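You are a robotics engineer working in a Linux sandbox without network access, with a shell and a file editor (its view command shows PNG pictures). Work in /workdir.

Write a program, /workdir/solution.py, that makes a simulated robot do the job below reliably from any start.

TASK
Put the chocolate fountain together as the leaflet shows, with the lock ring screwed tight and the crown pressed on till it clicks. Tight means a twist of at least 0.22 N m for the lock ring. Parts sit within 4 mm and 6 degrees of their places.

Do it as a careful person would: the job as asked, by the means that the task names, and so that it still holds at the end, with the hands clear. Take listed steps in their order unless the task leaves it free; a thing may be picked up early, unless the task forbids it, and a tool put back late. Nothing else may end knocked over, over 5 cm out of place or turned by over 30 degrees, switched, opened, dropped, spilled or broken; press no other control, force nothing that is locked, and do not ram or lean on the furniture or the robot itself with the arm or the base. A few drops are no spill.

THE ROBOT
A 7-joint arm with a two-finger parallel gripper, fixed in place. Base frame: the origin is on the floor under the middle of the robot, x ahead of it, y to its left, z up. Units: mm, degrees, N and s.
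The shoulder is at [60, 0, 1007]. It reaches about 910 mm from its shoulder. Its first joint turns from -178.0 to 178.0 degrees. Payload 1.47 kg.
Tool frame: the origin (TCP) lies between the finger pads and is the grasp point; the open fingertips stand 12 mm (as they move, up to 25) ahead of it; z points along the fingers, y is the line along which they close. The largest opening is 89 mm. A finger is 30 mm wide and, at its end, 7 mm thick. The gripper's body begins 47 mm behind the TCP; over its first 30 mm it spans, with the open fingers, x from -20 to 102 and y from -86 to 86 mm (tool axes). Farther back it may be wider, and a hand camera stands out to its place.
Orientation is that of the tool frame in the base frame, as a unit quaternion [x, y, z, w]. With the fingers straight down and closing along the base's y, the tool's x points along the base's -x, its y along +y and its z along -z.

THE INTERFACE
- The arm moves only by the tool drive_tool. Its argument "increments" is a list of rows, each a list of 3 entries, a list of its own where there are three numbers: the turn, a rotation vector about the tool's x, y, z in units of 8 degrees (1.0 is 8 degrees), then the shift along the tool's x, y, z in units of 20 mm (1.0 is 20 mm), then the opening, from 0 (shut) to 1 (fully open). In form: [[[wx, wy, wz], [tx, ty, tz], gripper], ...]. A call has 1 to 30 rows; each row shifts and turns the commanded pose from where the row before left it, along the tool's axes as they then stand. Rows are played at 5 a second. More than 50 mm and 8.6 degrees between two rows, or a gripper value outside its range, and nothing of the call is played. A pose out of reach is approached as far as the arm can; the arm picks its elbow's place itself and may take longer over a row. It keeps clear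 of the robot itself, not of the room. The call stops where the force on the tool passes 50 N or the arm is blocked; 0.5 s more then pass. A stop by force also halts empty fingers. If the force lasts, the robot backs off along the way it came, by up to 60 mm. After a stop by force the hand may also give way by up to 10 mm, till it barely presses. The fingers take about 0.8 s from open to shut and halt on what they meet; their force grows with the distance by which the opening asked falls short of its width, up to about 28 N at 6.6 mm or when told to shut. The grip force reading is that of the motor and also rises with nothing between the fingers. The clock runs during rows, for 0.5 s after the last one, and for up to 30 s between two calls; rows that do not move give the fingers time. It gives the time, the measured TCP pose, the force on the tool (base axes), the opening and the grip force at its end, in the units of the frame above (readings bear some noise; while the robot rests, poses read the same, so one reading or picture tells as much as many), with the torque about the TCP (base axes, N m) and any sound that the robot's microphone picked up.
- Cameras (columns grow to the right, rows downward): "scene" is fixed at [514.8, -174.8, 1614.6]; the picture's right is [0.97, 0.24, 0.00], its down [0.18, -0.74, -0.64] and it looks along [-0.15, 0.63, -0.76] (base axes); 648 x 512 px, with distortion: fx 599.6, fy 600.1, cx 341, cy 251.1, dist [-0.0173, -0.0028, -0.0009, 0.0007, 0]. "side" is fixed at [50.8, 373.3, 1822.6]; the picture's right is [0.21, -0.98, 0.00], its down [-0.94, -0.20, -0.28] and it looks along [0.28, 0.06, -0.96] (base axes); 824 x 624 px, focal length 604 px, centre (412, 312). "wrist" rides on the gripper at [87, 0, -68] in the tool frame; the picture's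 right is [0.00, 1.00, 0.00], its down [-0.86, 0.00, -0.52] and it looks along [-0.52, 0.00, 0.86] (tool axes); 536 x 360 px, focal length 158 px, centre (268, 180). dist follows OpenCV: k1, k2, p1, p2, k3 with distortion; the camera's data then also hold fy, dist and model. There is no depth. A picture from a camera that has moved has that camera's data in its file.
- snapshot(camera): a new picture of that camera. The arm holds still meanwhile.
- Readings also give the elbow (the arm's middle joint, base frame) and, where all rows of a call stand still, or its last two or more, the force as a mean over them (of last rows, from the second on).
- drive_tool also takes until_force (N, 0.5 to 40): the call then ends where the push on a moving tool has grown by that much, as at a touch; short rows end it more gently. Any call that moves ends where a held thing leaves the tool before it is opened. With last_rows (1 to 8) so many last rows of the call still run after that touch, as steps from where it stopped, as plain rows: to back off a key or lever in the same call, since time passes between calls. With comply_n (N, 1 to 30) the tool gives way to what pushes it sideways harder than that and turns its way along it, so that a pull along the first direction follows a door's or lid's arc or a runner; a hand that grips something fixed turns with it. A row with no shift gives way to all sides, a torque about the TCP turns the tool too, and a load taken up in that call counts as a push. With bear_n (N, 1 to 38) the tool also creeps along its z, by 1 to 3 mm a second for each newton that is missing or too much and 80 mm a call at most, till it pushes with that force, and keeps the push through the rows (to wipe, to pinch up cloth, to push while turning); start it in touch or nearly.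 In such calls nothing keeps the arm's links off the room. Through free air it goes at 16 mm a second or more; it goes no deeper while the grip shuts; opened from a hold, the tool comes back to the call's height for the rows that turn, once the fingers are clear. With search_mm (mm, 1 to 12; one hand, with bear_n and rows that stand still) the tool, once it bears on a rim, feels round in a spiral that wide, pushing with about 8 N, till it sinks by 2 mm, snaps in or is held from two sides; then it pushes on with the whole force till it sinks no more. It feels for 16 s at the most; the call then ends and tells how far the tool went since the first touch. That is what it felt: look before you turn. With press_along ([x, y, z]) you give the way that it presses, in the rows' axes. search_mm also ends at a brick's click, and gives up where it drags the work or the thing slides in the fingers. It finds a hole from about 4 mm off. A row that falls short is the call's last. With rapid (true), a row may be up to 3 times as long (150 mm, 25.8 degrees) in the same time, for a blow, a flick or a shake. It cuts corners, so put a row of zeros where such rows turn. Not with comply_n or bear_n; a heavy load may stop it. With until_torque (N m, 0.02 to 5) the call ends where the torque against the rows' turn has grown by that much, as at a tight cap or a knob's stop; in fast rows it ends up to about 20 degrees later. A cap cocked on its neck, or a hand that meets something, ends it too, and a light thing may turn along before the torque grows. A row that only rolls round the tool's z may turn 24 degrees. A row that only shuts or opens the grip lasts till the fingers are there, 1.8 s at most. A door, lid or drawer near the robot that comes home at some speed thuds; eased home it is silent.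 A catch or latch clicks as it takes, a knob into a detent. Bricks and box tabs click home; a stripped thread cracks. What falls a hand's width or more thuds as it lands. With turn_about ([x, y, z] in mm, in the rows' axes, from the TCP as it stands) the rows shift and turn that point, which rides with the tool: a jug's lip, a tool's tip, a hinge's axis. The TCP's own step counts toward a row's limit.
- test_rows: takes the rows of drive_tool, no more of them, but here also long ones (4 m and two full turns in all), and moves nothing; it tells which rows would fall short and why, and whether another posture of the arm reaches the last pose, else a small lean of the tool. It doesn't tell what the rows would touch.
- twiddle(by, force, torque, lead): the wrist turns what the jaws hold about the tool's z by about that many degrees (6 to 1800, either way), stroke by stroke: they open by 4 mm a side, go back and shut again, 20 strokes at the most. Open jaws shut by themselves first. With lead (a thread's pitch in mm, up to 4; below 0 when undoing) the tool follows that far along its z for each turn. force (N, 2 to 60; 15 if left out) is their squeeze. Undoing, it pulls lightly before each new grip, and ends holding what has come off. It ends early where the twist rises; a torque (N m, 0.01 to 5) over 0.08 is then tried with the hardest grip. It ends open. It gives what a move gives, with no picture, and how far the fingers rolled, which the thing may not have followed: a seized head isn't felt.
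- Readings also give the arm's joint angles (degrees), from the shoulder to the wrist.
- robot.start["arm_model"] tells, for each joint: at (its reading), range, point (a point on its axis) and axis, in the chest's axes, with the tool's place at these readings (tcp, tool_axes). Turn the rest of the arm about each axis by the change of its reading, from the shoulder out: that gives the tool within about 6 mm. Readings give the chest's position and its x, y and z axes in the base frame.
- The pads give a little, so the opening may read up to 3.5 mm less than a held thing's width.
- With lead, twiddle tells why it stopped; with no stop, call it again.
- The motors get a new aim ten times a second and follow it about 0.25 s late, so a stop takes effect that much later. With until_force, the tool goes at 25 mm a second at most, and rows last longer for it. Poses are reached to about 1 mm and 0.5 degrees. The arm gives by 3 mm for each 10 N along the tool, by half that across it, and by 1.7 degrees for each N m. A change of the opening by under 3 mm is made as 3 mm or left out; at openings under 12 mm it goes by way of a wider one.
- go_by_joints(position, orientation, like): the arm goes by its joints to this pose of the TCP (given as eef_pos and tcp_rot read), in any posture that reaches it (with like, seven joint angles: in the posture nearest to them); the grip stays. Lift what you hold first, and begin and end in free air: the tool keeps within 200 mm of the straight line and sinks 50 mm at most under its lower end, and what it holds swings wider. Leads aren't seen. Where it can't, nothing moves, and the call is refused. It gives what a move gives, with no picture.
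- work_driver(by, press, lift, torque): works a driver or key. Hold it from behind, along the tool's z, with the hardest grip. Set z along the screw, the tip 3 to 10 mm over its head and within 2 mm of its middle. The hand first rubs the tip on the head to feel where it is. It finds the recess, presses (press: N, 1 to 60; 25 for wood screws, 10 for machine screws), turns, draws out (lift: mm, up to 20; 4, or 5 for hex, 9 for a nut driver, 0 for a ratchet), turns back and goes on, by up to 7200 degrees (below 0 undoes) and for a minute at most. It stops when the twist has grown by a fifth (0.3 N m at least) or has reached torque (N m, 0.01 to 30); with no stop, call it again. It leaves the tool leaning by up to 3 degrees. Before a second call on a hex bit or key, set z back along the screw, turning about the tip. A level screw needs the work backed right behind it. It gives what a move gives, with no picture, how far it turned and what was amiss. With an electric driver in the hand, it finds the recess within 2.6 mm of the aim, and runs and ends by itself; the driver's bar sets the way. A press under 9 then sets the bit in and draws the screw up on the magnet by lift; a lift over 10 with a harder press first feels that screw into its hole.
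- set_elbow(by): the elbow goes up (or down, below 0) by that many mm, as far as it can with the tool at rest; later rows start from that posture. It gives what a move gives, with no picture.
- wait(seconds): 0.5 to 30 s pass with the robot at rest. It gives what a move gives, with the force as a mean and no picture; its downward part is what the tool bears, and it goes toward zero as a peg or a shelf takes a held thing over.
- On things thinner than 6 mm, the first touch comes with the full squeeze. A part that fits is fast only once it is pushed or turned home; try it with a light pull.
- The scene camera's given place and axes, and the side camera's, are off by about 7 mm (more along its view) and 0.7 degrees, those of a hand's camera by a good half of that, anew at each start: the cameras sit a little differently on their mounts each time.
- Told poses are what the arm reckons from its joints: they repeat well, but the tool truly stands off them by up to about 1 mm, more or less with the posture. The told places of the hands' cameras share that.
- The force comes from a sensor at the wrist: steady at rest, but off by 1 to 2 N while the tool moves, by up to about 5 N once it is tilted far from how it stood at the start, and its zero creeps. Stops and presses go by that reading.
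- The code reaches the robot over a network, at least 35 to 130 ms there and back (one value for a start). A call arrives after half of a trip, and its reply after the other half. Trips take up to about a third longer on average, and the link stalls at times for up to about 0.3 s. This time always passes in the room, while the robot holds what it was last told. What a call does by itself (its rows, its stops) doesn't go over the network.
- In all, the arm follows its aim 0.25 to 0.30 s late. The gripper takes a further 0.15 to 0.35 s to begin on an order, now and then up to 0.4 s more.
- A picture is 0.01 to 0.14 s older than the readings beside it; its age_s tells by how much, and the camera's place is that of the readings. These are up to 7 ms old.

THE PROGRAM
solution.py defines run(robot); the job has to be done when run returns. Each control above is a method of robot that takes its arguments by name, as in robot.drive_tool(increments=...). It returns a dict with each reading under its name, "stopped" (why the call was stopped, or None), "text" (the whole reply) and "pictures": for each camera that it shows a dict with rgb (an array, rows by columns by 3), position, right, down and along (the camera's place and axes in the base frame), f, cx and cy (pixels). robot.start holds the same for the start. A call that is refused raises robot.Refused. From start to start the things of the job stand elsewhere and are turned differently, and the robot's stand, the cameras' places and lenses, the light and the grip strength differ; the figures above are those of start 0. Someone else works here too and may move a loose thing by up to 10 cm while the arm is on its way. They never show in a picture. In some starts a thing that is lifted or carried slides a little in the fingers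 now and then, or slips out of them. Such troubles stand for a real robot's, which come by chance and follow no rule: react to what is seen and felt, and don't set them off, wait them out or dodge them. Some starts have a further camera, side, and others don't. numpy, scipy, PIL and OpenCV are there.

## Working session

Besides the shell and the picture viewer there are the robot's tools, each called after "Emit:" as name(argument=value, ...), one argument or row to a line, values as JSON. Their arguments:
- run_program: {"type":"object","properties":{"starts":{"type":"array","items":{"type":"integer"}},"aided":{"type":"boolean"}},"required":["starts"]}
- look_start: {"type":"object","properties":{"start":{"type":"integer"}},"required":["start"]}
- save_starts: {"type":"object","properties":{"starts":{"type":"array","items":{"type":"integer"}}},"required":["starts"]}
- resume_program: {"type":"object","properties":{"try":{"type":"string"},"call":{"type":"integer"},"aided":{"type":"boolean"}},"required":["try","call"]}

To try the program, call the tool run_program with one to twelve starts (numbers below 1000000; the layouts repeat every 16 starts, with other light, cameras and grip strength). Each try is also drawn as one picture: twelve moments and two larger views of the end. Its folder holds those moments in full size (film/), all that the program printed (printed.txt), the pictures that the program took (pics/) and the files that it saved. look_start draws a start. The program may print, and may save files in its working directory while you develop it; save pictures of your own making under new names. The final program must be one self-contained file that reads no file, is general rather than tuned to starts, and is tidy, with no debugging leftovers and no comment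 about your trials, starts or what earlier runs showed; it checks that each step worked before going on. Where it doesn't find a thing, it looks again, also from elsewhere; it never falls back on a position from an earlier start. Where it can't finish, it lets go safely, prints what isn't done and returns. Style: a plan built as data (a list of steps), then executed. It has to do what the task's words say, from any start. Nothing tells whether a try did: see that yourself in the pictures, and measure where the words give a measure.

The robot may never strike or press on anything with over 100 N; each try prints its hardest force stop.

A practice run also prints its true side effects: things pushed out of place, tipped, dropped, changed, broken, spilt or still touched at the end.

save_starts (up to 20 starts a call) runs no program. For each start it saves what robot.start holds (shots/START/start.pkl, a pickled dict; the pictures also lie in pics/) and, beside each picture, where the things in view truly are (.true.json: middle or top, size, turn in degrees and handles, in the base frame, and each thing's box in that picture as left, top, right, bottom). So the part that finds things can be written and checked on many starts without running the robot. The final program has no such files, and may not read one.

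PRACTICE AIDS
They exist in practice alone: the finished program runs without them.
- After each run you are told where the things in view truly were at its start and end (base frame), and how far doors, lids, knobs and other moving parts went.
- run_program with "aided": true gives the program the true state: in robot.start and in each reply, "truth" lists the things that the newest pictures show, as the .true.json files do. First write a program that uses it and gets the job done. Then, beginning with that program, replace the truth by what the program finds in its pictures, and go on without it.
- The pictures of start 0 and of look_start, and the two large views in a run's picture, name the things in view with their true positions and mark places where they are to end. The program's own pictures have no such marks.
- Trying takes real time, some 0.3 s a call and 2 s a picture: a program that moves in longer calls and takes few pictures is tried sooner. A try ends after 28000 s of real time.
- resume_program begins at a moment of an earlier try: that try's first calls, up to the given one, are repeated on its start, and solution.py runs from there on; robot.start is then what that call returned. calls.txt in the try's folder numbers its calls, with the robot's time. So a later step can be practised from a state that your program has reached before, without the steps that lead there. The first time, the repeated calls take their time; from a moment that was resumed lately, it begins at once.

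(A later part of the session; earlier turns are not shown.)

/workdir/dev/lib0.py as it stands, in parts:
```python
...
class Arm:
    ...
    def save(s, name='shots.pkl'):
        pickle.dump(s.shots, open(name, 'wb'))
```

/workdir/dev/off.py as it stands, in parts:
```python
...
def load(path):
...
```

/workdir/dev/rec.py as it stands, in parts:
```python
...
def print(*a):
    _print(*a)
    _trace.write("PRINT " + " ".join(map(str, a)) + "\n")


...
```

```bash
cd /workdir && cat src/f_scene.py
```

```text
# ------------------------------------------------------------------------------------- scene

class Scene:
    """Where the loose parts and the fountain are, as last seen by the hand camera."""

    def __init__(self, robot, arm):
        self.robot, self.arm = robot, arm
        self.mount = inv(arm.tool) @ camera_pose(robot.start["pictures"]["wrist"])
        self.table = TABLE_HEIGHT
        self.places = {}
        self.built = [BASE]
        self.in_hand = {}
        self.first_seen = {}
        self.last_seen = {}
        overview = robot.start["pictures"]["scene"]
        distance = (self.table - overview["position"][2]) / overview["along"][2]
        self.bearing = arm.chain.bearing(overview["position"] + distance * overview["along"])

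    def look(self):
        picture = self.robot.snapshot(camera="wrist")["pictures"]["wrist"]
        held = [(part, self.arm.tool @ frame) for part, frame in self.in_hand.items()]
        return View(picture, self.arm.tool, self.mount, self.arm.width, held)

    def things(self, but=None):
        return [(part, frame) for part, frame in self.places.items() if part is not but]

    def fountain(self):
        return [(part, self.places[part]) for part in self.built]

    def missing(self):
        return [part for part in PARTS if part not in self.places and part not in self.in_hand]

    def lose(self, part):
        self.last_seen[part] = part.middle(self.places.pop(part))

    def top(self, but=None):
        """The height of the tallest thing."""
        return max((frame[2, 3] + part.height for part, frame in self.things(but)), default=0)

    def seat(self, step):
        """The pose that the step's part has when it is home."""
        axis = carry(self.places[step.onto], [step.onto.height * UP])[0]
        return pose((*axis[:2], self.places[BASE][2, 3] + step.seat))

    def viewpoint(self, offset, radius, swing, tilt):
        height = max(self.table + 255, self.top() + 60 + sum(part.height for part in self.in_hand))
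        bearing = self.bearing + offset
        point = self.arm.chain.point_at(radius, bearing, height)
        return pose(point) @ spin(bearing + swing) @ hand_pose(tilt)

    def rest_pose(self):
        return raised(self.viewpoint(*SWEEP[0]), 50)

    def unfold_arm(self):
        offset, _, swing, _ = SWEEP[0]
        self.arm.unfold(self.rest_pose(), self.bearing + offset, swing)

    def sweep(self, aside=0):
        """Takes a picture from each viewpoint, all of them turned aside by so many degrees."""
        views = []
        for offset, *rest in SWEEP:
            self.arm.travel(self.viewpoint(offset + aside, *rest))
            views.append(self.look())
        return views

    def survey(self):
        """Finds all parts, the clearest first, and from them where the camera sits on the hand."""
        self.unfold_arm()
        for aside in ASIDE:
            views = self.sweep(aside)
            self.remount(views, mount_from_fingers(views))
            for least in (2 * FOUND, 1.4 * FOUND, FAINT):
                for part in self.missing():
                    self.enter(part, [self.search(part, views)], least)
                self.calibrate(views)
            if not self.missing():
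                self.places[CUP] = self.places[AUGER]
                self.first_seen = {part: place_of(frame) for part, frame in self.things()}
                return
        raise Trouble("not found: " + ", ".join(part.name for part in self.missing()))

    def remount(self, views, mount):
        self.mount = mount
        for view in views:
            view.mount = mount

    def taken(self, but=None):
        """The circles, (middle, radius) each, in which no further part can stand."""
        circles = [(part.middle(frame), part.radius + 5) for part, frame in self.things(but)]
        return circles + [(self.arm.chain.shoulder, STAND_RADIUS)]

    def search(self, part, views):
        """The best match, (pose, likeness), for a part that stands upright anywhere on the table."""
        height = self.table + (0 if part is BASE else TRAY_FLOOR)
        middle = pose(self.arm.chain.point_at(500, self.bearing, height))
        frame, score = find(AT_FIRST.get(part, part), views, [middle], 650, self.things(), self.taken())
        dbg("search", part.name, float(score), place_of(frame))
        return at_height(frame, height), score

    def search_near(self, part, views, spot, extent):
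        """The best match round a spot; the part may lean or lie there."""
        stances = list(part.stances(np.array([*spot[:2], self.table + TRAY_FLOOR / 2])))
        frame, score = find(part, views, stances, extent, self.things(), self.taken(but=CUP),
                            spread=(3, 3, 3, 4, 4, 4))
        floors = [pose((*part.middle(frame)[:2], self.table + floor)) for floor in (0, TRAY_FLOOR)]
        upright, upright_score = find(part, views, floors, 4, self.things())
        dbg("near", part.name, float(score), part.middle(frame).round(1), lean_of(frame).round(1), "upright", float(upright_score))
        return upright if upright_score > 0.8 * score else frame, score

    def enter(self, part, matches, least):
        """Takes the best match for the part's place, if good enough; standing is likelier than lying."""
        frame, score = max(matches, key=lambda match: match[1] * (1 if lies(match[0]) else 1.5))
        if score > least:
            self.places[part] = frame

    def calibrate(self, views):
        """Fits the camera's mount, the table's height and the parts' places to all views at once."""
        things = self.things()
        spread = ([(3, 3, 3), (0.6, 0.6, 0.6), (0.3, 0.3, 0.3), (0.01, 0.01, 5)]
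                  + [(0.3, 0.3, 0.3)] * len(views) + [(5, 5, 0.1)] * len(things))

        def unpack(values):
            blocks = np.moveaxis(values.reshape(*values.shape[:-1], -1, 3), -2, 0)
            shift, turn, finger_error, table, *rest = blocks
            return (self.mount @ pose(shift, turn), finger_error, rest[:len(views)],
                    [table + move for move in rest[len(views):]])

        def part_frame(values, i, k):
            mount, _, arm_errors, moves = unpack(values)
            return inv(views[i].tool @ mount) @ pose(moves[k] - arm_errors[i]) @ things[k][1]

        def finger_frame(values):
            mount, finger_error, _, _ = unpack(values)
            return inv(mount) @ pose(finger_error)

        sights = [(view, *gripper_edges(), finger_frame) for view in views]
        for (i, view), (k, (part, frame)) in product(enumerate(views), enumerate(things)):
            edges = view.edges_of(AT_FIRST.get(part, part), frame, self.things(but=part))
            sights.append((view, *edges, lambda values, i=i, k=k: part_frame(values, i, k)))
        mount, _, _, moves = unpack(fit(sights, np.ravel(spread)))
        self.remount(views, mount)
        for (part, frame), move in zip(things, moves):
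            self.places[part] = pose(move) @ frame
            self.table += move[2] / len(things)
        dbg("calibrated", place_of(mount), "table", self.table)

    def still_there(self, part, views):
        """Whether a loose part is where it was; its place is made more exact on the way."""
        before, others = self.places[part], self.things(but=part)
        frame, score = find(part, views, [before], 15, others)
        self.places[part] = refine([(part, before)], views, pose(place_of(before)),
                                   (0.3, 0.3, 0.05, *NO_TURN), others) @ before
        dbg("again", part.name, float(score), norm(place_of(frame - before)), place_of(self.places[part]))
        return score > 1.3 * FOUND and norm(place_of(frame - before)) < MOVED

    def is_home(self, step, views):
        """Whether the views show the step's part on its seat."""
        _, score = find(step.part, views, [self.seat(step)], 3, self.things())
        dbg("placed", float(score), place_of(_ - self.seat(step)))
        return score > FOUND

    def build_in(self, step, views):
        """Counts the step's part to the fountain."""
        self.places[step.part] = self.seat(step)
        self.built.append(step.part)
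        self.follow_fountain(views, step.part)

    def find_loose_parts(self, views, extent, least):
        """Finds the parts that have moved or are missing.  The auger can stand nowhere but in its cup."""
        for part, _ in self.things():
            if part not in (*self.built, AUGER, CUP) and not self.still_there(part, views):
                self.lose(part)
        for part in self.missing():
            if part is AUGER:
                matches = [self.search_near(part, views, place_of(self.places[CUP]), 10)]
            else:
                matches = [self.search_near(part, views, self.last_seen[part], extent),
                           self.search(part, views)]
            self.enter(part, matches, least)

    def find_fountain(self, views):
        """Finds the fountain again, and returns whether it has stayed where it was."""
        landmark = BASIN if BASIN in self.built else BASE
        before = self.places[landmark]
        frame, score = find(landmark, views, [before], 150)
        dbg("landmark", float(score), place_of(frame))
        if score < FOUND:
            raise Trouble("the fountain is not to be seen")
        shift = place_of(frame - before) * (1, 1, 0)
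        for part in self.built:
            self.places[part] = pose(shift) @ self.places[part]
        return norm(shift) < MOVED

    def follow_fountain(self, views, target):
        """Updates where the fountain stands, the target part in particular; False if it has gone."""
        others = self.things()
        motion = refine(self.fountain(), views, self.places[BASE], (0.7, 0.7, 0.3, *NO_TURN), others)
        dbg("fountain", place_of(motion @ self.places[target]), np.array([likeness(p, motion @ f, views, others) for p, f in self.fountain()]))
        least = 1.6 * FOUND if BASIN in self.built else FOUND
        if max(likeness(part, motion @ frame, views, others) for part, frame in self.fountain()) < least:
            return False
        for part in self.built:
            self.places[part] = motion @ self.places[part]
        frame = self.places[target]
        self.places[target] = refine([(target, frame)], views, frame, (0.3, 0.3, 0.01, *NO_TURN),
                                     others, reaches=(1.5, 1.0)) @ frame
        return True
```

```bash
cd /workdir && cat src/a_head.py src/b_parts.py src/e_plan.py src/g_route.py
```

```text
"""Puts the chocolate fountain together in the order of its leaflet.

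Every part is a body of revolution, so the hand camera finds it by fitting its circular edges:
on the table, between the fingers and on the fountain.  PLAN lists the steps and run() executes
them.  Lengths are in mm, angles in degrees, forces in N; a pose is a 4 x 4 matrix.
"""
from dataclasses import dataclass
from itertools import product

import cv2
import numpy as np
from numpy.linalg import inv, norm
from scipy.spatial.transform import Rotation

UP = np.array([0.0, 0.0, 1.0])


class Trouble(Exception):
    """A step did not go as it should."""


# ---------------------------------------------------------------------------------- geometry

def pose(shift=(0, 0, 0), turn=(0, 0, 0)):
    """The pose, or stack of poses, with this position and this rotation vector."""
    shift, turn = np.broadcast_arrays(np.asarray(shift, float), np.asarray(turn, float))
    result = np.zeros(shift.shape[:-1] + (4, 4))
    matrices = Rotation.from_rotvec(np.radians(turn).reshape(-1, 3)).as_matrix()
    result[..., :3, :3] = matrices.reshape(shift.shape + (3,))
    result[..., :3, 3] = shift
    result[..., 3, 3] = 1
    return result


def place_of(frame):
    return frame[..., :3, 3]


def turn_of(frame):
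    vectors = Rotation.from_matrix(frame[..., :3, :3].reshape(-1, 3, 3)).as_rotvec(degrees=True)
    return vectors.reshape(frame.shape[:-2] + (3,))


def carry(frame, points):
    """Points given in a frame, in the axes that the frame is given in."""
    return np.asarray(points) @ np.swapaxes(frame[..., :3, :3], -1, -2) + frame[..., None, :3, 3]


def raised(frame, height):
    return pose(np.multiply.outer(height, UP)) @ frame


def at_height(frame, height):
    return raised(frame, height - frame[..., 2, 3])


def spin(angle):
    return pose(turn=np.multiply.outer(angle, UP))


def wrapped(angle):
    return (angle + 180) % 360 - 180


def heading(vector):
    return np.degrees(np.arctan2(vector[..., 1], vector[..., 0]))


def lean_of(frame):
    return np.degrees(np.arccos(np.clip(frame[2, 2], -1, 1)))


def lies(frame):
    return lean_of(frame) > 45


def hand_pose(tilt=0.0, roll=0.0):
    """Fingers down with the camera toward +x; tilt swings the fingertips toward +x."""
    return pose(turn=(180, 0, 0)) @ pose(turn=(0, tilt, 0)) @ pose(turn=(roll, 0, 0))


# ------------------------------------------------------------------------ parts and gripper

@dataclass(frozen=True, eq=False)
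class Part:
    """A body of revolution about its z axis, with its foot at z = 0."""

    name: str
    outline: tuple      # corners (radius, z) of its cross-section
    circles: tuple      # those (radius, z) that show as edges in a picture
    flanks: tuple = ()  # cylinders (radius, from z, to z) whose sides show as edges
    leans: tuple = (0, 9, 18)  # of its axis, after a fall

    @property
    def radius(self):
        return max(r for r, _ in self.outline)

    @property
    def height(self):
        return max(z for _, z in self.outline)

    def middle(self, frame):
        return place_of(frame) + frame[:3, 2] * self.height / 2

    def stances(self, spot):
        """The poses in which it may come to rest with its middle over a spot of the floor."""
        for lean in self.leans:
            sine, cosine = np.sin(np.radians(lean)), np.cos(np.radians(lean))
            height = max(r * sine + (self.height / 2 - z) * cosine for r, z in self.outline)
            for way in np.linspace(0, 360, int(36 * sine) + 1, endpoint=False):
                yield (pose(spot + height * UP) @ spin(way) @ pose(turn=(0, lean, 0)) @ spin(-way)
                       @ pose(-self.height / 2 * UP))

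    def hides(self, points, eye):
        """Which of the points this body hides from the eye."""
        corner = np.array(self.outline, float)
        r0, z0 = corner.T
        dr, dz = (np.roll(corner, -1, 0) - corner).T
        dz = np.where(dz == 0, 0.01, dz)
        ray = eye - points
        length = norm(ray, axis=1, keepdims=True)
        ray = ray / length
        wall, widening = r0 + dr / dz * (points[:, 2:] - z0), dr / dz * ray[:, 2:]
        a = (ray[:, :2] ** 2).sum(1)[:, None] - widening ** 2
        b = (ray[:, :2] * points[:, :2]).sum(1)[:, None] - wall * widening
        c = (points[:, :2] ** 2).sum(1)[:, None] - wall ** 2
        with np.errstate(invalid="ignore", divide="ignore"):
            along = (np.multiply.outer([-1, 1], np.sqrt(b * b - a * c)) - b) / a
            share = (points[:, 2:] + along * ray[:, 2:] - z0) / dz
        return ((along > 1.2) & (along < length) & (share >= 0) & (share <= 1)).any((0, 2))

    def edges(self, eye):
        """Points on the edges that the eye sees, and the edges' directions there."""
        points, ways = [], []
        for r, z in self.circles:
            angle = np.linspace(0, 2 * np.pi, int(10 * r ** 0.5), endpoint=False)
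            points.append(np.c_[r * np.cos(angle), r * np.sin(angle), z + 0 * angle])
            ways.append(np.c_[-np.sin(angle), np.cos(angle), 0 * angle])
        for (r, low, high), side in product(self.flanks, (-1, 1)):
            if norm(eye[:2]) > r + 10:
                angle = np.arctan2(eye[1], eye[0]) + side * np.arccos(r / norm(eye[:2]))
                z = np.arange(low, high, 2.5 * norm(eye - high * UP) / norm(eye[:2]))[:, None]
                points.append([r * np.cos(angle), r * np.sin(angle), 0] + z * UP)
                ways.append(UP + 0 * z)
        points, ways = np.vstack(points), np.vstack(ways)
        seen = ~self.hides(points, eye)
        return points[seen], ways[seen]

    def distance(self, points):
        """How far points are from the surface."""
        corner = np.array(self.outline, float)
        side = np.roll(corner, -1, 0) - corner
        offset = np.stack([norm(points[..., :2], axis=-1), points[..., 2]], -1)[..., None, :] - corner
        share = np.clip((offset * side).sum(-1) / (side * side).sum(-1), 0, 1)
        return norm(offset - share[..., None] * side, axis=-1).min(-1)


def tier(name, bore, radius):
    collar = bore + 3.5
    return Part(name,
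                ((bore, 17), (radius - 3, 0), (radius, 0), (radius, 2), (collar, 20), (collar, 32),
                 (bore, 32)),
                ((radius, 1.7), (collar, 32), (bore, 32), (bore, 17)))


BASE = Part("base",
            ((0, 0), (65, 0), (65, 7), (62, 50), (57, 58), (16, 58), (16, 76), (13, 76), (13, 95),
             (11, 98), (7, 98), (5, 96), (5, 84), (0, 84)),
            ((57.3, 58.4), (12.2, 96.5), (15.5, 76.5)),
            ((16, 60, 75), (13, 78, 95)))
BASIN = Part("basin",
             ((16.75, 0), (40, 0), (85, 15), (90.5, 42), (87.5, 42), (81.75, 17.5), (16.75, 3)),
             ((90.8, 42), (87.3, 42), (81.6, 17.7), (16.6, 3)))
RING = Part("lock ring",
            ((17, 0), (27, 0), (27, 16), (17, 16)),
            ((26.75, 15.7), (16.8, 15.6), (26.5, 0), (16.8, 0.5)),
            leans=(0, 12, 25, 90))
TOWER = Part("tower",
             ((13.5, 0), (25, 0), (25, 38), (22, 38), (22, 68), (19, 68), (19, 98), (16, 98),
              (16, 134), (13.5, 134)),
             ((13.7, 134), (16, 134), (25, 0), (24.8, 38)),
             ((25, 3, 36), (22, 40, 66), (19, 70, 96), (16, 100, 132)),
             leans=(0, 8, 93))
AUGER = Part("auger",
             ((0, 0), (4, 0), (4, 20), (12, 20), (12, 112), (4, 112), (4, 130), (5.8, 134), (5.8, 157),
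              (4, 160), (0, 160)),
             ((4.2, 160),),
             ((5.8, 134, 156), (4, 118, 130), (12, 40, 112)),
             leans=(0, 5, 10))
CUP = Part("auger's cup", ((0, 0), (16, 0), (16, 40), (0, 40)), ((16, 0), (14.3, 40)), ((16, 3, 38),))
AUGER_IN_CUP = Part("auger", CUP.outline[:3] + ((12, 40),) + AUGER.outline[4:],
                    AUGER.circles + CUP.circles, AUGER.flanks[:2] + CUP.flanks)
LARGE_TIER = tier("large tier", 22.5, 63)
MEDIUM_TIER = tier("medium tier", 19.5, 53)
SMALL_TIER = tier("small tier", 16.5, 43)
CROWN = Part("crown",
             ((16.5, 0), (19.5, 0), (19.5, 12), (27, 27), (24.5, 27), (15.5, 13.5), (6.3, 13.5),
              (6.3, 10), (16.5, 10)),
             ((27, 27), (24.5, 27), (15.5, 13.5), (6.3, 13.5), (19.5, 0), (16.5, 0)),
             leans=(0, 15, 75, 180))
PARTS = (BASE, BASIN, LARGE_TIER, MEDIUM_TIER, SMALL_TIER, RING, CROWN, TOWER, AUGER)
AT_FIRST = {AUGER: AUGER_IN_CUP}  # what a part looks like before it has been touched

TABLE_HEIGHT = 755.0  # nominal; the survey measures it
TRAY_FLOOR = 6.0      # above the table
TRAY_RIM = 16.0
STAND_RADIUS = 250.0  # the table begins farther from the shoulder than this
FULL_OPENING = 88.8


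def fingertip(width):
    """How far ahead of the TCP the fingers end at this opening: they swing on 55 mm links."""
    return np.sqrt(55 ** 2 - (width / 2 - 8.94) ** 2) - 30.04


def gripper_boxes(width):
    """Corners of boxes round what the hand camera sees of the gripper, in the tool's frame."""
    y, z = width / 2, fingertip(width)
    spans = [((-15, 15), (y, y + 8), (z - 40, z)),
             ((-15, 15), (y + 1, y + 33), (z - 68, z - 42)),
             ((-12, 12), (y + 20, 88), (-90, z - 50)),
             ((-21, 21), (0, 55), (-80, -47))]
    return [np.array(list(product(*span))) * (1, side, 1) for span in spans for side in (-1, 1)]


# Edges of the open gripper that stand out against the room: (from, to) in the tool's frame.
GRIPPER_EDGES = (((-15, 44.85, -22), (-15, 44.85, 7)),
                 ((-10, 45.2, 12), (10, 45.2, 12)),
                 ((14.5, 46.5, 11.3), (14.5, 50, 11.3)),
                 ((15, 52, -1), (15, 52, 8)))


def hand_spheres(width):
    """Spheres (x, y, z, radius) that cover fingers, knuckles, body and camera."""
    y, z = width / 2, fingertip(width)
    paired = np.array([(9, y + 3, z - 6, 7), (-9, y + 3, z - 6, 7), (0, y + 3, z - 25, 13),
                       (0, y + 17, z - 50, 16), (0, y / 3 + 54, -62, 18), (0, 28, -72, 25),
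                       (0, 18, -110, 38)])
    single = [(0, 0, -160, 45), (0, 0, -205, 45), (0, 0, -247, 48), (-42, 0, -110, 30),
              (87, 0, -68, 19), (60, 0, -100, 10)]
    return np.vstack([paired, paired * (1, -1, 1, 1), single])


# -------------------------------------------------------------------------------------- plan

@dataclass(frozen=True)
class Grip:
    """How the fingers take a part."""

    width: float            # of the part between the pads
    spot: tuple             # (radius, z) of the point of the part that lies midway between them
    tilts: tuple            # of the hand, to choose from
    pad: tuple = (0, 10)    # where the spot lies on the pads: (x, distance from the fingertips)
    roll: float = 0.0       # slope of the gripped wall
    play: float = 0.12      # how far the camera may correct the hold; 0 where the fingers hide it

    @property
    def opening(self):
        return self.width + 24

    @property
    def contact(self):
        """The spot, in the tool's frame."""
        return pose((self.pad[0], 0, fingertip(self.width) - self.pad[1]))

    def holds(self):
        """The poses of the tool, in the part's frame, to choose from."""
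        radius, z = self.spot
        contacts = [pose((0, side * radius, z)) @ hand_pose(tilt, -side * self.roll)
                    for tilt in self.tilts for side in ((-1, 1) if radius else (1,))]
        return np.array(contacts) @ inv(self.contact)


@dataclass(frozen=True)
class Step:
    """One thing that the leaflet asks for."""

    action: str             # place, screw or press
    part: Part
    grip: Grip
    onto: Part              # the part that it is lined up with
    seat: float             # height of its foot over the table when the step is done
    slack: float            # any higher than this over its seat, it has caught on something
    stops: tuple = ()       # heights over the seat at which it is looked at and lined up
    mouth: float = 0.0      # z of the place on the part that has to be in line

    def __str__(self):
        return f"{self.action} the {self.part.name}"


def collar_grip(width, tilt):
    """A tier is held by its collar with the pads' corners, the hand tilted to let the tower pass."""
    return Grip(width, (0, 21.5), (tilt,), pad=(-15, 1))


BASIN_GRIP = Grip(5.6, (86.5, 32), tilts=(0,), roll=16.5, play=0.6)
RING_GRIP = Grip(54, (0, 8), tilts=(0, 12, 24), pad=(0, 0.5))
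TOWER_GRIP = Grip(32, (0, 118), tilts=(0, 10, 20, 30))
AUGER_GRIP = Grip(12, (0, 144), tilts=(0, 10, 20, 30), play=0)
CROWN_GRIP = Grip(54, (0, 26.5), tilts=(0, 10, 20))
TIPS_ON_RIM = Grip(41, (0, 27), tilts=(0, 15), pad=(0, 0))

PLAN = [
    Step("place", BASIN, BASIN_GRIP, BASE, seat=58, slack=8, stops=(90, 60)),
    Step("place", RING, RING_GRIP, BASE, seat=71, slack=3, stops=(46, 15)),
    Step("screw", RING, RING_GRIP, BASE, seat=62, slack=3),
    Step("place", TOWER, TOWER_GRIP, BASE, seat=78, slack=9, stops=(70, 28)),
    Step("place", AUGER, AUGER_GRIP, TOWER, seat=82, slack=12, stops=(155, 125), mouth=20),
    Step("place", LARGE_TIER, collar_grip(52, 63), TOWER, seat=98, slack=9, stops=(160, 106, 38), mouth=17),
    Step("place", MEDIUM_TIER, collar_grip(46, 50), TOWER, seat=130, slack=9, stops=(128, 74, 38), mouth=17),
    Step("place", SMALL_TIER, collar_grip(40, 45), TOWER, seat=162, slack=9, stops=(96, 42), mouth=17),
    Step("place", CROWN, CROWN_GRIP, TOWER, seat=203.5, slack=4.5, stops=(52, 17)),
    Step("press", CROWN, TIPS_ON_RIM, TOWER, seat=202, slack=3),
]

# How a part that has fallen over is taken, by the number of quarter turns that it leans.
SIDEWAYS = (-60, -45, 60, 75, 90, 105)
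RESCUE_GRIPS = {(TOWER, 1): Grip(32, (0, 118), SIDEWAYS, pad=(0, 7)),
                (RING, 1): Grip(54, (0, 8), (60,)),
                (RING, 2): Grip(54, (0, 6), (150,), pad=(0, 0)),
                (CROWN, 1): Grip(54, (0, 26.5), (-30, 45, 60)),
                (CROWN, 2): Grip(39, (0, 6), (150,), pad=(0, 0))}

THREAD_PITCH = 3.0
TIGHT = 0.35        # N m that the lock ring has to bear, safely more than the task asks
STROKE_END = 75.0   # how far the camera swings to either side while the hand screws
FOUND = 0.15        # least likeness of a part that is really there
FAINT = 0.12        # enough for the best match of a part that has to be somewhere
MOVED = 4.5         # a part that is seen this far from its place has been moved
ATTEMPTS = 8

# Viewpoints for finding the parts: (bearing from the middle of the work, distance from the
# shoulder, swing of the camera from straight out, tilt).
SWEEP = [(-36, 450, -50, 30), (-55, 520, -30, 25), (-28, 560, 0, 25), (-18, 480, 35, 20),
         (0, 420, 0, 35),
         (18, 480, -35, 20), (28, 560, 0, 25), (55, 520, 30, 25), (36, 450, 50, 30)]
ASIDE = (0, 12, -12)  # turns of the whole sweep, for looking again from elsewhere


# ------------------------------------------------------------------------------------ routes

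@dataclass(frozen=True)
class Route:
    """The poses of the tool on the way of a step."""

    over_part: np.ndarray
    grasp: np.ndarray
    lifted: np.ndarray
    over_seat: np.ndarray
    seated: np.ndarray


def awkwardness(chain, scene, part, grip, joints, aim):
    """For each posture, how near it comes to the end of a joint's range or to touching a thing."""
    def short_of(margin, wanted):
        return (np.maximum(1 - margin / wanted, 0) ** 2).reshape(len(joints), -1).max(1)

    tool, points, axes = chain.forward(joints)
    cost = 3 * norm(place_of(tool - aim), axis=1)
    cost += 20 * short_of(np.minimum(joints - chain.limits[:, 0], chain.limits[:, 1] - joints), 35)
    cost += 20 * short_of(joints[:, 3] - 25, 35) + 4 * short_of(np.abs(joints[:, 5]), 25)
    hand = hand_spheres(grip.opening)
    elbow, wrist = points[:, 3], points[:, 5]
    links = [wrist + side * 40 * axes[:, 5] for side in (-1, 1)]
    links += [wrist + share * (elbow - wrist) for share in (0.25, 0.5, 1.0)]
    centres = np.concatenate([carry(tool, hand[:, :3]), np.stack(links, 1)], 1)
    radii = np.r_[hand[:, 3], [55] * len(links)]
    of_arm = np.arange(len(radii)) >= len(hand)
    of_body = np.flatnonzero(hand[:, 2] < -55)
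    heights = centres[..., 2] - radii - scene.table
    cost += 30 * short_of(heights[:, of_arm], 70) + 60 * short_of(heights[:, of_body] - TRAY_RIM, 12)
    column = np.hypot(chain.radius(centres), np.maximum(centres[..., 2] - chain.shoulder[2], 0))
    cost += 30 * short_of(column[:, :-2] - radii[:-2] - 85, 60)
    for other, frame in scene.things(but=part):
        gaps = other.distance(carry(inv(frame), centres)) - radii
        cost += 30 * short_of(gaps[:, of_arm], 50)
        if other not in scene.built or lies(scene.places[part]):
            cost += 40 * short_of(gaps, 25)
    return cost


def plan_route(arm, scene, part, grip, seat, blocked):
    """Chooses from which side, and how tilted, the hand takes a part and sets it down on a seat.

    It avoids the directions of the grasps that were blocked before.
    """
    chain, start, holds = arm.chain, scene.places[part], grip.holds()
    widest = 150 if max(grip.tilts) <= 30 else 90
    swings = np.linspace(-widest, widest, 13)
    sides = chain.bearing(place_of(start)) + swings
    if lies(start):
        sides = heading(-start[2, :3]) + np.arange(0, 360, 20 if lean_of(start) > 135 else 180)
    choice, first, second = map(np.array, zip(*product(range(len(holds)), sides, swings)))
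    grasp = start @ spin(first) @ holds[choice]
    seated = (pose(part.middle(seat)) @ spin(chain.bearing(place_of(seat)) + second)
              @ pose(-part.middle(seat)) @ seat @ holds[choice])
    over_seat = raised(seated, scene.top(but=part) + 20 - seat[2, 3])
    over_part = at_height(grasp, scene.top() + 55)
    lifted = over_part if lies(start) else at_height(grasp, over_seat[:, 2, 3])
    ways = np.stack([over_part, grasp, lifted, over_seat, seated], 1)
    joints, here = np.tile(arm.joints, (len(ways), 1)), np.tile(arm.tool, (len(ways), 1, 1))
    cost = 0.05 * np.degrees(np.arccos(-holds[choice, 2, 2]))
    for tool in blocked:
        cost += 10 * (grasp[:, :3, 1] @ tool[:3, 1]) ** 8
    for leg, count in enumerate((12, 6, 3, 12, 4)):
        worst = np.zeros(len(ways))
        for share in np.linspace(0, 1, count + 1)[1:]:
            aim = chain.between(here, ways[:, leg], share)
            before, joints = joints, chain.follow(joints, aim)
            worst = np.maximum(worst, awkwardness(chain, scene, part, grip, joints, aim))
            cost += norm(joints - before, axis=1) / 150
        cost += worst
        here = ways[:, leg]
    for i in np.argsort(cost)[:15]:
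        path = [chain.between(a, b, share) for a, b in zip([arm.tool, *ways[i]], ways[i])
                for share in (0.2, 0.4, 0.6, 0.8, 1.0)]
        dbg("route", part.name, choice[i], first[i], second[i], cost[i], joints[i].round())
        if cost[i] < 250 and arm.reaches(path):
            return Route(*ways[i])
    raise Trouble(f"the {part.name} is out of reach")
```

```bash
cd /workdir && cat src/c_vision.py; cat dev/rec.py; cat t.sh sab.sh; cat tmp/sab.py
```

```text
# ------------------------------------------------------------------------------------ vision

NO_TURN = (0.01, 0.01, 0.01)  # spread of the turns of a part that stands


def camera_pose(picture):
    axes = np.transpose([picture["right"], picture["down"], picture["along"]])
    return pose(picture["position"], Rotation.from_matrix(axes).as_rotvec(degrees=True))


class View:
    """A picture of the hand camera, with the tool's pose and the camera's pose on the tool."""

    def __init__(self, picture, tool, mount, width, held=()):
        self.tool, self.mount, self.held = tool, mount, held
        self.focal = picture["f"]
        self.centre = np.array([picture["cx"], picture["cy"]]) - 0.5
        self.rgb = picture["rgb"]
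        tones = cv2.GaussianBlur(np.sqrt(self.rgb.astype(np.float32) + 8), (0, 0), 0.5)
        self.slopes = [cv2.Scharr(tones, -1, 1, 0) / 32, cv2.Scharr(tones, -1, 0, 1) / 32]
        self.blind = np.zeros(self.rgb.shape[:2], np.uint8)
        for box in gripper_boxes(width):
            corners = self.pixels(carry(inv(mount), box)).round().astype(np.int32)
            cv2.fillConvexPoly(self.blind, cv2.convexHull(corners), 1)
        self.blind = cv2.dilate(self.blind, np.ones((5, 5)), borderValue=1)

    @property
    def camera(self):
        return self.tool @ self.mount

    def pixels(self, points):
        return points[..., :2] / np.maximum(points[..., 2:], 5) * self.focal + self.centre

    def project(self, frame, points, ways):
        """Pixels and normals of edge points, whose frame is given in the camera's axes."""
        pixels = self.pixels(carry(frame, points))
        way = self.pixels(carry(frame, points + 0.1 * ways)) - pixels
        return pixels, way[..., ::-1] * (-1, 1) / (norm(way, axis=-1, keepdims=True) + 1e-9)

    def read(self, image, pixels, outside=0):
        shape = pixels.shape[:-1] + image.shape[2:]
        if pixels.size == 0:
            return np.zeros(shape)
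        grid = pixels.reshape(-1, *pixels.shape[-2:]).astype(np.float32)
        return cv2.remap(image, grid, None, cv2.INTER_LINEAR, borderValue=outside).reshape(shape)

    def shows(self, pixels):
        return self.read(self.blind, pixels, outside=1) == 0

    def contrast(self, pixels, normals, strictness=1):
        """How much faster the colour changes along the normals than across them."""
        du, dv = (self.read(slope, pixels) for slope in self.slopes)
        nu, nv = normals[..., :1].astype(np.float32), normals[..., 1:].astype(np.float32)
        along, across = (np.sqrt(np.einsum("...i,...i", change, change))
                         for change in (du * nu + dv * nv, du * nv - dv * nu))
        return along - strictness * across

    def evidence(self, pixels, normals):
        """From -1 to 1 for each edge point: how clearly the picture has that edge."""
        contrast = self.contrast(pixels, normals, strictness=1.7)
        return contrast / (np.abs(contrast) + 0.6)

    def nearest_edges(self, pixels, normals, reach):
        """How far along each normal the picture has an edge, and how far to trust it."""
        offsets = np.arange(-reach - 0.5, reach + 0.6, 0.5)
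        contrast = self.contrast(pixels[:, None] + offsets[:, None] * normals[:, None], normals[:, None])
        left, middle, right = contrast[:, :-2], contrast[:, 1:-1], contrast[:, 2:]
        peaks = np.where((middle >= left) & (middle > right), np.maximum(middle, 0), 0)
        pick = np.arange(len(pixels)), (peaks * np.exp(-(offsets[1:-1] / reach) ** 2)).argmax(1)
        bend = np.maximum(2 * middle[pick] - left[pick] - right[pick], 1e-6)
        fine = np.clip(0.25 * (right[pick] - left[pick]) / bend, -0.25, 0.25)
        return offsets[1:-1][pick[1]] + fine, peaks[pick] ** 2 / (peaks[pick] ** 2 + 0.15 ** 2)

    def edges_of(self, part, frame, others=()):
        """The edge points of a part at this pose that neither others nor the gripper hide."""
        eye = place_of(self.camera)
        points, ways = part.edges(carry(inv(frame), [eye])[0])
        world = carry(frame, points)
        seen = self.shows(self.pixels(carry(inv(self.camera), world)))
        for other, where in [*others, *self.held]:
            if other is not part:
                seen &= ~other.hides(carry(inv(where), world), carry(inv(where), [eye])[0])
        return points[seen], ways[seen]


def fit(sights, spread, reaches=(2.5, 1.5, 1.5, 1.0)):
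    """The small corrections that lay model edges on the pictures' edges.

    A sight is (view, points, ways, frame), where frame(corrections) gives the points' frame in
    the camera's axes.  Each correction is held toward zero with its spread.
    """
    spread = np.asarray(spread, float)
    sights = [sight for sight in sights if len(sight[1]) >= 5]
    values = np.zeros(len(spread))
    for reach in reaches if sights else ():
        slopes, offsets, trusts = [], [], []
        for view, points, ways, frame in sights:
            pixels, normals = view.project(frame(values), points, ways)
            nudged = view.pixels(carry(frame(values + 0.01 * np.eye(len(values))), points))
            offset, trust = view.nearest_edges(pixels, normals, reach)
            slopes.append(((nudged - pixels) * normals).sum(-1).T / 0.01)
            offsets.append(offset)
            trusts.append(trust)
        slope, offset, trust = np.vstack(slopes), np.hstack(offsets), np.hstack(trusts)
        change = np.zeros(len(spread))
        for scale in (reach, reach / 2, reach / 3):
            weighted = slope.T * (2 * trust / (1 + ((offset - slope @ change) / scale) ** 2))
            change = np.linalg.solve(weighted @ slope + np.diag(spread ** -2),
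                                     weighted @ offset - values / spread ** 2)
        values = values + change
    return values


def likeness(part, frame, views, others=()):
    """How well the pictures bear out that the part is at this pose: about 0 if not at all."""
    total, count = 0.0, 0.1 * len(views) * len(part.edges(np.array([100, 0, 300]))[0])
    for view in views:
        points, ways = view.edges_of(part, frame, others)
        if len(points):
            total += view.evidence(*view.project(inv(view.camera) @ frame, points, ways)).sum()
            count += len(points)
    return total / count


def distinctness(part, frame, views, others):
    """The likeness, less what a long straight edge lends a part on its side anywhere along it."""
    beside = [0.0]
    if 45 < lean_of(frame) < 135:
        ways = spin(heading(frame[:3, 2]) + np.arange(0, 360, 90))[:, :3, 0]
        shifts = pose(max(2 * part.radius, part.height) * ways)
        beside += [likeness(part, shift @ frame, views, others) for shift in shifts]
    return likeness(part, frame, views, others) - max(beside)


def refine(things, views, pivot, spread, others=(), reaches=(2.5, 1.5, 1.5, 1.0)):
    """The small motion that brings things, (part, pose) each, to where the pictures show them.

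    spread holds the likely shifts along and turns about the axes of the pivot.
    """
    def motion(values):
        return pivot @ pose(values[..., :3], values[..., 3:]) @ inv(pivot)

    def sight(view, part, frame):
        return (view, *view.edges_of(part, frame, others),
                lambda values: inv(view.camera) @ motion(values) @ frame)

    return motion(fit([sight(view, *thing) for view in views for thing in things], spread, reaches))


def track(part, frame, view, pivot, play, others):
    """The pose of a held part, which may have slid down in the fingers."""
    matches = []
    for drop in (0, 3, 6, 9, 12, -3):
        start = raised(frame, -drop)
        spread = (play, play, 0.5 + play, play, play, play)
        found = refine([(part, start)], [view], pivot, spread, others) @ start
        matches.append((found, likeness(part, found, [view], others)))
    best = max(matches, key=lambda match: match[1])
    return best[0] if best[1] > matches[0][1] + 0.05 else matches[0][0]


def likely_poses(part, views, stance, extent, step, count):
    """The best rough matches, (pose, score) each, for a pose shifted level by up to the extent."""
    offsets = np.arange(-extent, extent + step / 2, step)
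    grid = np.stack(np.meshgrid(offsets, offsets, [0]), -1).reshape(-1, 3)
    spots, turn = place_of(stance) + grid[norm(grid, axis=1) <= extent], pose(turn=turn_of(stance))
    total, seen = np.zeros(len(spots)), np.full(len(spots), 8.0 * len(views))
    for view in views:
        to_eye = carry(inv(turn), place_of(view.camera) - spots)
        zones = norm(to_eye[:, :2], axis=1) // 30 + 1j * (to_eye[:, 2] // 30)
        middles = view.pixels(carry(inv(view.camera), spots + part.middle(turn)))
        in_view = (np.abs(middles - view.centre) < view.centre).all(1)
        for zone in np.unique(zones[in_view]):
            chosen = np.flatnonzero(in_view & (zones == zone))
            points, ways = part.edges(30 * np.array([zone.real + 0.5, 0, zone.imag + 0.5]))
            few = np.linspace(0, len(points) - 1, 48).astype(int)
            frames = inv(view.camera) @ pose(spots[chosen]) @ turn @ spin(heading(to_eye[chosen]))
            pixels, normals = view.project(*map(np.float32, (frames, points[few], ways[few])))
            shown = view.shows(pixels)
            total[chosen] += (shown * view.evidence(pixels, normals)).sum(1)
            seen[chosen] += shown.sum(1)
    scores, best = total / seen, []
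    while len(best) < count and scores.max() > 0:
        spot = spots[scores.argmax()]
        best.append((pose(spot) @ turn, scores.max()))
        scores[norm(spots - spot, axis=1) < 3 * step] = 0
    return best


def find(part, views, stances, extent, others=(), taken=(), spread=(3, 3, 0.7, *NO_TURN)):
    """The pose and likeness of the best match near any of the stances, outside the circles taken."""
    def is_clear(frame):
        return all(norm((part.middle(frame) - middle)[:2]) > radius for middle, radius in taken)

    step, count = (3.5, 15) if extent > 100 else (1.0, 2)
    rough = [match for stance in stances
             for match in likely_poses(part, views, stance, extent, step, count) if is_clear(match[0])]
    rough.sort(key=lambda match: -match[1])
    matches = [(stances[0], 0.0)]
    for frame, _ in rough[:count + len(stances) // 2]:
        frame = refine([(part, frame)], views, pose(part.middle(frame)), spread, others) @ frame
        matches.append((frame, distinctness(part, frame, views, others)))
    return max(matches, key=lambda match: match[1])


def gripper_edges():
    share = np.linspace(0, 1, 10)[:, None]
    ends = [np.array(edge) * (1, side, 1) for edge in GRIPPER_EDGES for side in (-1, 1)]
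    return (np.vstack([a + share * (b - a) for a, b in ends]),
            np.vstack([0 * share + (b - a) / norm(b - a) for a, b in ends]))


def mount_from_fingers(views):
    """The camera's pose on the tool, shifted till the open fingers lie where the views show them."""
    offsets = np.arange(-14, 14.1, 1.0)
    mounts = views[0].mount @ pose(list(product(offsets, repeat=3)))
    scores = sum(view.evidence(*view.project(inv(mounts), *gripper_edges())).sum(1) for view in views)
    return mounts[scores.argmax()]




# ------------------------------------------------------------ development recorder
import pickle as _pickle, traceback as _tb
_run = run
LOG = []


class _Recorder:
    def __init__(self, robot):
        self._robot, self.start, self.Refused = robot, robot.start, robot.Refused
        self.n = 0; self.seen = {}
        LOG.append(("start", {}, robot.start))

    def __getattr__(self, name):
        def call(**kw):
            reply = getattr(self._robot, name)(**kw)
            self.n += 1
            LOG.append((name, kw, reply))
            if "eef_pos" in reply:
                known = ("t", "eef_pos", "tcp_rot", "ft_force", "wrist_torque", "width", "grasp_force", "joint angles", "elbow", "chest position", "chest axes", "joints allow", "mean force")
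                extra = [l for l in reply["text"].split("\n") if not l.startswith(tuple(k + ":" for k in known) + ("joints allow",))]
                opts = {k: v for k, v in kw.items() if k not in ("increments", "position", "orientation", "like", "press_along")}
                _trace.write("#%d %s n%d %s t%.1f p%s F%s T%s w%s g%s %s\n" % (self.n, name[:5], len(kw.get("increments", [])), opts or "", reply["t"], reply["eef_pos"], reply["ft_force"], reply["wrist_torque"], reply["width"], reply["grasp_force"], " | ".join(extra)))
            else:
                new = {t["name"]: (t["centre"][:2], t["foot_top_z"][0], t["yaw"], t["tilt"]) for t in reply.get("truth", []) if "foot_top_z" in t and "yaw" in t}
                ch = {k.replace("fountain", "").replace("chocolate", "").strip(): v for k, v in new.items() if k in self.seen and self.seen[k] != v}
                self.seen.update(new)
                _trace.write("#%d %s %s %s\n" % (self.n, name[:4], reply["text"][:200].replace("taken", ""), ch or ""))
            return reply
        return call


def dbg(*a):
    _trace.write("   > " + " ".join(str(np.round(x, 2)) if isinstance(x, (np.ndarray, float)) else str(x) for x in a) + "\n")


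_print = print


def print(*a):
    _print(*a)
    _trace.write("PRINT " + " ".join(map(str, a)) + "\n")


def run(robot):
    global _trace
    _trace = open("trace.txt", "w")
    np.set_printoptions(suppress=True, linewidth=200)
    try:
        _run(_Recorder(robot))
    except Exception:
        print(_tb.format_exc())
    finally:
        _trace.close()
        _pickle.dump(LOG, open("log.pkl", "wb"))
#!/bin/bash
# t.sh run from to
d=runs/$1
awk -v a=${2:-0} -v b=${3:-9999} '/^#/{n=substr($1,2)+0} n>=a&&n<=b' $d/trace.txt | sed -e 's/mean force.*\]//' -e 's/: the force on the tool changed by as much.*/ F/' -e "s/{'until_force': \([0-9.]*\)}/uf\1/" -e 's/  */ /g' -e 's/, /,/g' -e 's/\[ /[/g' | cut -c1-${W:-230}
#!/bin/bash
cd /workdir; cat src/[a-z]_*.py $1 tmp/sab.py dev/rec.py > solution.py; python3 -m py_compile solution.py


_check_hold = Fitter.check_hold
_done = set()


def _sab(self):
    view = _check_hold(self)
    arm, scene, part = self.arm, self.scene, self.part
    if part in (AUGER, RING, CROWN) and part not in _done:
        _done.add(part)
        arm.line(raised(arm.told, 70))
        arm.grip(self.grip.opening)
        arm.line(raised(arm.told, 20))
        arm.grip(0)
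        raise Trouble("sabotage " + part.name)
    return view


Fitter.check_hold = _sab
```

```bash
cd /workdir && cat exp.sh; echo 'ATTEMPTS = 1' > tmp/s1.py; cat src/[a-z]_*.py tmp/s1.py dev/rec.py > solution.py; python3 -m py_compile solution.py; grep -n "" runs/030_start40015/calls.txt | sed -n 150,200p | cut -d: -f2
```

```text
#!/bin/bash
cd /workdir; cat src/[a-z]_*.py $1 dev/rec.py > solution.py; python3 -m py_compile solution.py
sed -i 's/^        self.chain = Chain(robot.start)$/        self.chain = Chain(robot.start) if "arm_model" in robot.start else None/' solution.py
150 307.5 s snapshot
151 308.7 s drive_tool
152 311.5 s drive_tool
153 311.6 s snapshot
154 312.9 s drive_tool
155 316.4 s drive_tool
156 316.5 s snapshot
157 317.9 s drive_tool
158 319.5 s drive_tool
159 319.6 s snapshot
160 322.6 s test_rows
161 325.7 s drive_tool
162 326.9 s drive_tool
163 326.9 s snapshot
164 330.3 s drive_tool
165 330.3 s snapshot
166 333.4 s drive_tool
167 333.5 s snapshot
168 334.9 s drive_tool
169 337.7 s drive_tool
170 337.8 s snapshot
171 340.0 s drive_tool
172 341.6 s drive_tool
173 343.4 s drive_tool
174 347.0 s drive_tool
175 348.1 s go_by_joints
176 349.6 s drive_tool
177 349.6 s snapshot
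178 351.8 s drive_tool
179 351.9 s snapshot
180 354.5 s drive_tool
181 354.6 s snapshot
182 356.8 s drive_tool
183 356.9 s snapshot
184 358.9 s drive_tool
185 359.0 s snapshot
186 361.0 s drive_tool
187 361.1 s snapshot
188 363.3 s drive_tool
189 363.3 s snapshot
190 366.0 s drive_tool
191 366.1 s snapshot
192 368.3 s drive_tool
193 368.4 s snapshot
194 370.3 s drive_tool
195 375.7 s drive_tool
196 377.2 s go_by_joints
197 379.1 s drive_tool
198 379.1 s snapshot
199 381.3 s drive_tool
200 381.4 s snapshot
```

Emit:
run_program(
  starts=[40013],
  aided=true,
)

```text
start 40013: the program ran to its end; ended at 25 s after 16 calls; force stops 0; side effects: none; picture: runs/031_start40013/film.png
truly, at the start (base frame, mm): chocolate fountain base middle [377.0, 487.0, 804.0], turned -83.0 degrees; fountain basin middle [163.0, 689.0, 782.0], turned -48.0 degrees; fountain tower middle [-15.0, 641.0, 828.0], turned -48.0 degrees; auger middle [567.0, 350.0, 841.0], turned -43.0 degrees; large fountain tier middle [636.0, 255.0, 777.0], turned -43.0 degrees; medium fountain tier middle [537.0, 134.0, 777.0], turned -43.0 degrees; small fountain tier middle [475.0, 244.0, 777.0], turned -43.0 degrees; lock ring middle [94.0, 518.0, 769.0], turned -48.0 degrees; fountain crown middle [40.0, 579.0, 774.0], turned -48.0 degrees
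truly, at the end (base frame, mm): chocolate fountain base middle [377.0, 487.0, 804.0], turned -83.0 degrees; fountain basin middle [163.0, 689.0, 782.0], turned -48.0 degrees; fountain tower middle [-15.0, 641.0, 828.0], turned -48.0 degrees; auger middle [567.0, 350.0, 841.0], turned -43.0 degrees; large fountain tier middle [636.0, 255.0, 777.0], turned -43.0 degrees; medium fountain tier middle [537.0, 134.0, 777.0], turned -43.0 degrees; small fountain tier middle [475.0, 244.0, 777.0], turned -43.0 degrees; lock ring middle [94.0, 518.0, 769.0], turned -48.0 degrees; fountain crown middle [40.0, 579.0, 774.0], turned -48.0 degrees
trouble: the arm fell short of its aim
not done: place the basin, place the lock ring, screw the lock ring, place the tower, place the auger, place the large tier, place the medium tier, place the small tier, place the crown, press the crown
```

```bash
cd /workdir && cp tmp/final_030.py solution.py; python3 - <<'EOF'
import pickle, numpy as np
L=pickle.load(open('runs/031_start40013/log.pkl','rb'))
print(L[0][2]['arm_model'])
print(L[0][2]['text'])
for i,(n,kw,r) in enumerate(L):
    if 'joint angles' in r: print(i,n,r['eef_pos'],r['joint angles'],r.get('stopped'), kw.get('like'))
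print(L[-1][2]['text'])
print(L[1][2]['text'])
EOF
```

```text
{'at': [95.72, -19.01, 0.61, 112.17, 0.15, 86.91, -83.68], 'range': [[-175.0, 175.0], [-116.0, 118.0], [-175.0, 175.0], [-3.0, 181.0], [-175.0, 175.0], [-95.0, 178.0], [-175.0, 175.0]], 'point': [[60.0, 0.0, 0.0], [60.0, 0.0, 0.0], [69.5, -95.0, 277.0], [64.0, -45.7, 294.1], [25.9, 298.5, 352.6], [25.9, 298.5, 352.6], [17.6, 373.9, 255.5]], 'axis': [[0.0, 0.0, 1.0], [-0.995, -0.0996, 0.0], [0.0325, -0.3242, 0.9454], [-0.994, -0.1096, -0.0035], [-0.1093, 0.9925, -0.0551], [-0.994, -0.1095, -0.0008], [0.0009, -0.001, -1.0]], 'slides': [False, False, False, False, False, False, False], 'tcp': [17.8, 373.8, 105.7], 'tool_axes': [[-1.0, 0.0006, -0.0009], [0.0006, 1.0, -0.001], [0.0009, -0.001, -1.0]]}
t: 0.0
eef_pos: [17.8, 373.8, 1112.7]
tcp_rot: [0.0, 1.0, -0.001, 0.001]
ft_force: [0.4, -0.1, 0.1]
wrist_torque: [0.01, 0.05, 0.0]
width: 88.8
grasp_force: 0.0
joint angles: [95.7, -19.0, 0.6, 112.2, 0.2, 86.9, -83.7]
elbow: [64.0, -46.1, 1301.0]
chest position: [0.0, -0.0, 1006.8]
chest axes: [[1.0, 0.0, 0.0], [0.0, 1.0, 0.0], [0.0, 0.0, 1.0]]
0 start [17.8, 373.8, 1112.7] [95.7, -19.0, 0.6, 112.2, 0.2, 86.9, -83.7] None None
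1 go_by_joints [424.3, 263.7, 1060.1] [21.3, -19.7, 22.5, 127.6, -21.4, 56.0, 67.5] None [35.92135027661348, -20, 0, 120, 0, 50, 50.0]
2 drive_tool [424.0, 264.5, 1010.0] [20.2, -17.8, 24.0, 133.9, -24.6, 48.5, 72.5] None None
4 drive_tool [557.5, 151.3, 1009.8] [11.9, -5.8, 9.2, 123.7, -19.3, 42.5, 46.5] None None
6 drive_tool [463.4, 388.6, 1010.7] [25.7, -0.5, 18.2, 119.5, -0.1, 36.0, 0.1] None None
8 drive_tool [342.3, 388.2, 1009.8] [32.0, -10.9, 16.2, 126.2, 20.8, 50.5, -51.8] None None
10 drive_tool [190.9, 399.0, 1010.1] [42.2, -37.4, 30.0, 152.5, 37.5, 29.5, -27.4] None None
12 drive_tool [60.9, 479.4, 1010.3] [32.4, -20.8, 57.0, 126.8, 7.6, 48.3, 31.1] None None
14 drive_tool [-37.0, 551.9, 1010.3] [39.7, -0.9, 60.0, 119.5, 1.4, 36.0, -0.9] None None
16 drive_tool [-230.4, 436.9, 1009.3] [159.1, -6.9, -38.0, 124.0, 12.2, 40.0, -37.4] None None
t: 24.8
eef_pos: [-230.4, 436.9, 1009.3]
tcp_rot: [0.253, 0.943, 0.057, -0.21]
ft_force: [-0.5, -0.4, 0.5]
wrist_torque: [0.04, -0.08, -0.07]
width: 88.8
grasp_force: 0.0
joint angles: [159.1, -6.9, -38.0, 124.0, 12.2, 40.0, -37.4]
elbow: [65.9, 32.0, 1303.1]
out of reach, approached as far as the arm can: row 8 (row 8: the arm would meet the robot's body; short by 31.0 mm and 7.0 degrees)
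joints allow a turn about the tool's z of: [0.0, -140.0]
chest position: [0.0, -0.0, 1006.8]
chest axes: [[1.0, 0.0, 0.0], [0.0, 1.0, 0.0], [0.0, 0.0, 1.0]]
t: 3.8
eef_pos: [424.3, 263.7, 1060.1]
tcp_rot: [0.959, -0.118, 0.256, 0.032]
ft_force: [-0.2, 0.1, 0.0]
wrist_torque: [-0.02, -0.04, 0.04]
width: 88.8
grasp_force: 0.1
joint angles: [21.3, -19.7, 22.5, 127.6, -21.4, 56.0, 67.5]
elbow: [3.0, -1.0, 1299.0]
chest position: [0.0, -0.0, 1006.8]
chest axes: [[1.0, 0.0, 0.0], [0.0, 1.0, 0.0], [0.0, 0.0, 1.0]]
```

```bash
cd /workdir; cmp solution.py tmp/final_030.py; ls runs/030_start40015/pics | grep png | sed -n 40,75p | tr '\n' ' '; python3 - <<'EOF'
from PIL import Image
import json,glob
d='runs/030_start40013/pics/'
for c in ('scene','side'): print(c, json.load(open(d+'000_%s.json'%c)))
ims=[Image.open(d+n) for n in ('000_scene.png','000_side.png','018_wrist.png')]
W=Image.new('RGB',(ims[0].width+ims[1].width,max(ims[1].height,ims[0].height+ims[2].height)))
W.paste(ims[0],(0,0));W.paste(ims[1],(ims[0].width,0));W.paste(ims[2],(0,ims[0].height))
W.save('tmp/v1.png')
EOF
```

```text
165_wrist.png 167_wrist.png 170_wrist.png 173_wrist.png 177_wrist.png 181_wrist.png 184_wrist.png 187_wrist.png 191_wrist.png 194_wrist.png 196_wrist.png 199_wrist.png 207_wrist.png 209_wrist.png 211_wrist.png 213_wrist.png 215_wrist.png 217_wrist.png 219_wrist.png 221_wrist.png 224_wrist.png 229_wrist.png 231_wrist.png 233_wrist.png 235_wrist.png 238_wrist.png 240_wrist.png 242_wrist.png 244_wrist.png 246_wrist.png 252_wrist.png 254_wrist.png 256_wrist.png 258_wrist.png 260_wrist.png 262_wrist.png scene {'position': [722.1, -615.7, 1616.3], 'right': [0.9241, 0.3822, 0.0], 'down': [0.2154, -0.5209, -0.826], 'along': [-0.3157, 0.7633, -0.5637], 'f': 700.6, 'cx': 341.0, 'cy': 251.1, 'fy': 701.1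, 'dist': [-0.0173, -0.0028, -0.0009, 0.0007, 0], 'model': 'radial', 'age_s': 0.028}
side {'position': [72.0, 325.3, 1860.8], 'right': [0.3847, -0.9231, 0.0], 'down': [-0.9112, -0.3797, -0.1599], 'along': [0.1476, 0.0615, -0.9871], 'f': 602.3, 'cx': 412.0, 'cy': 312.0, 'age_s': 0.044}
```

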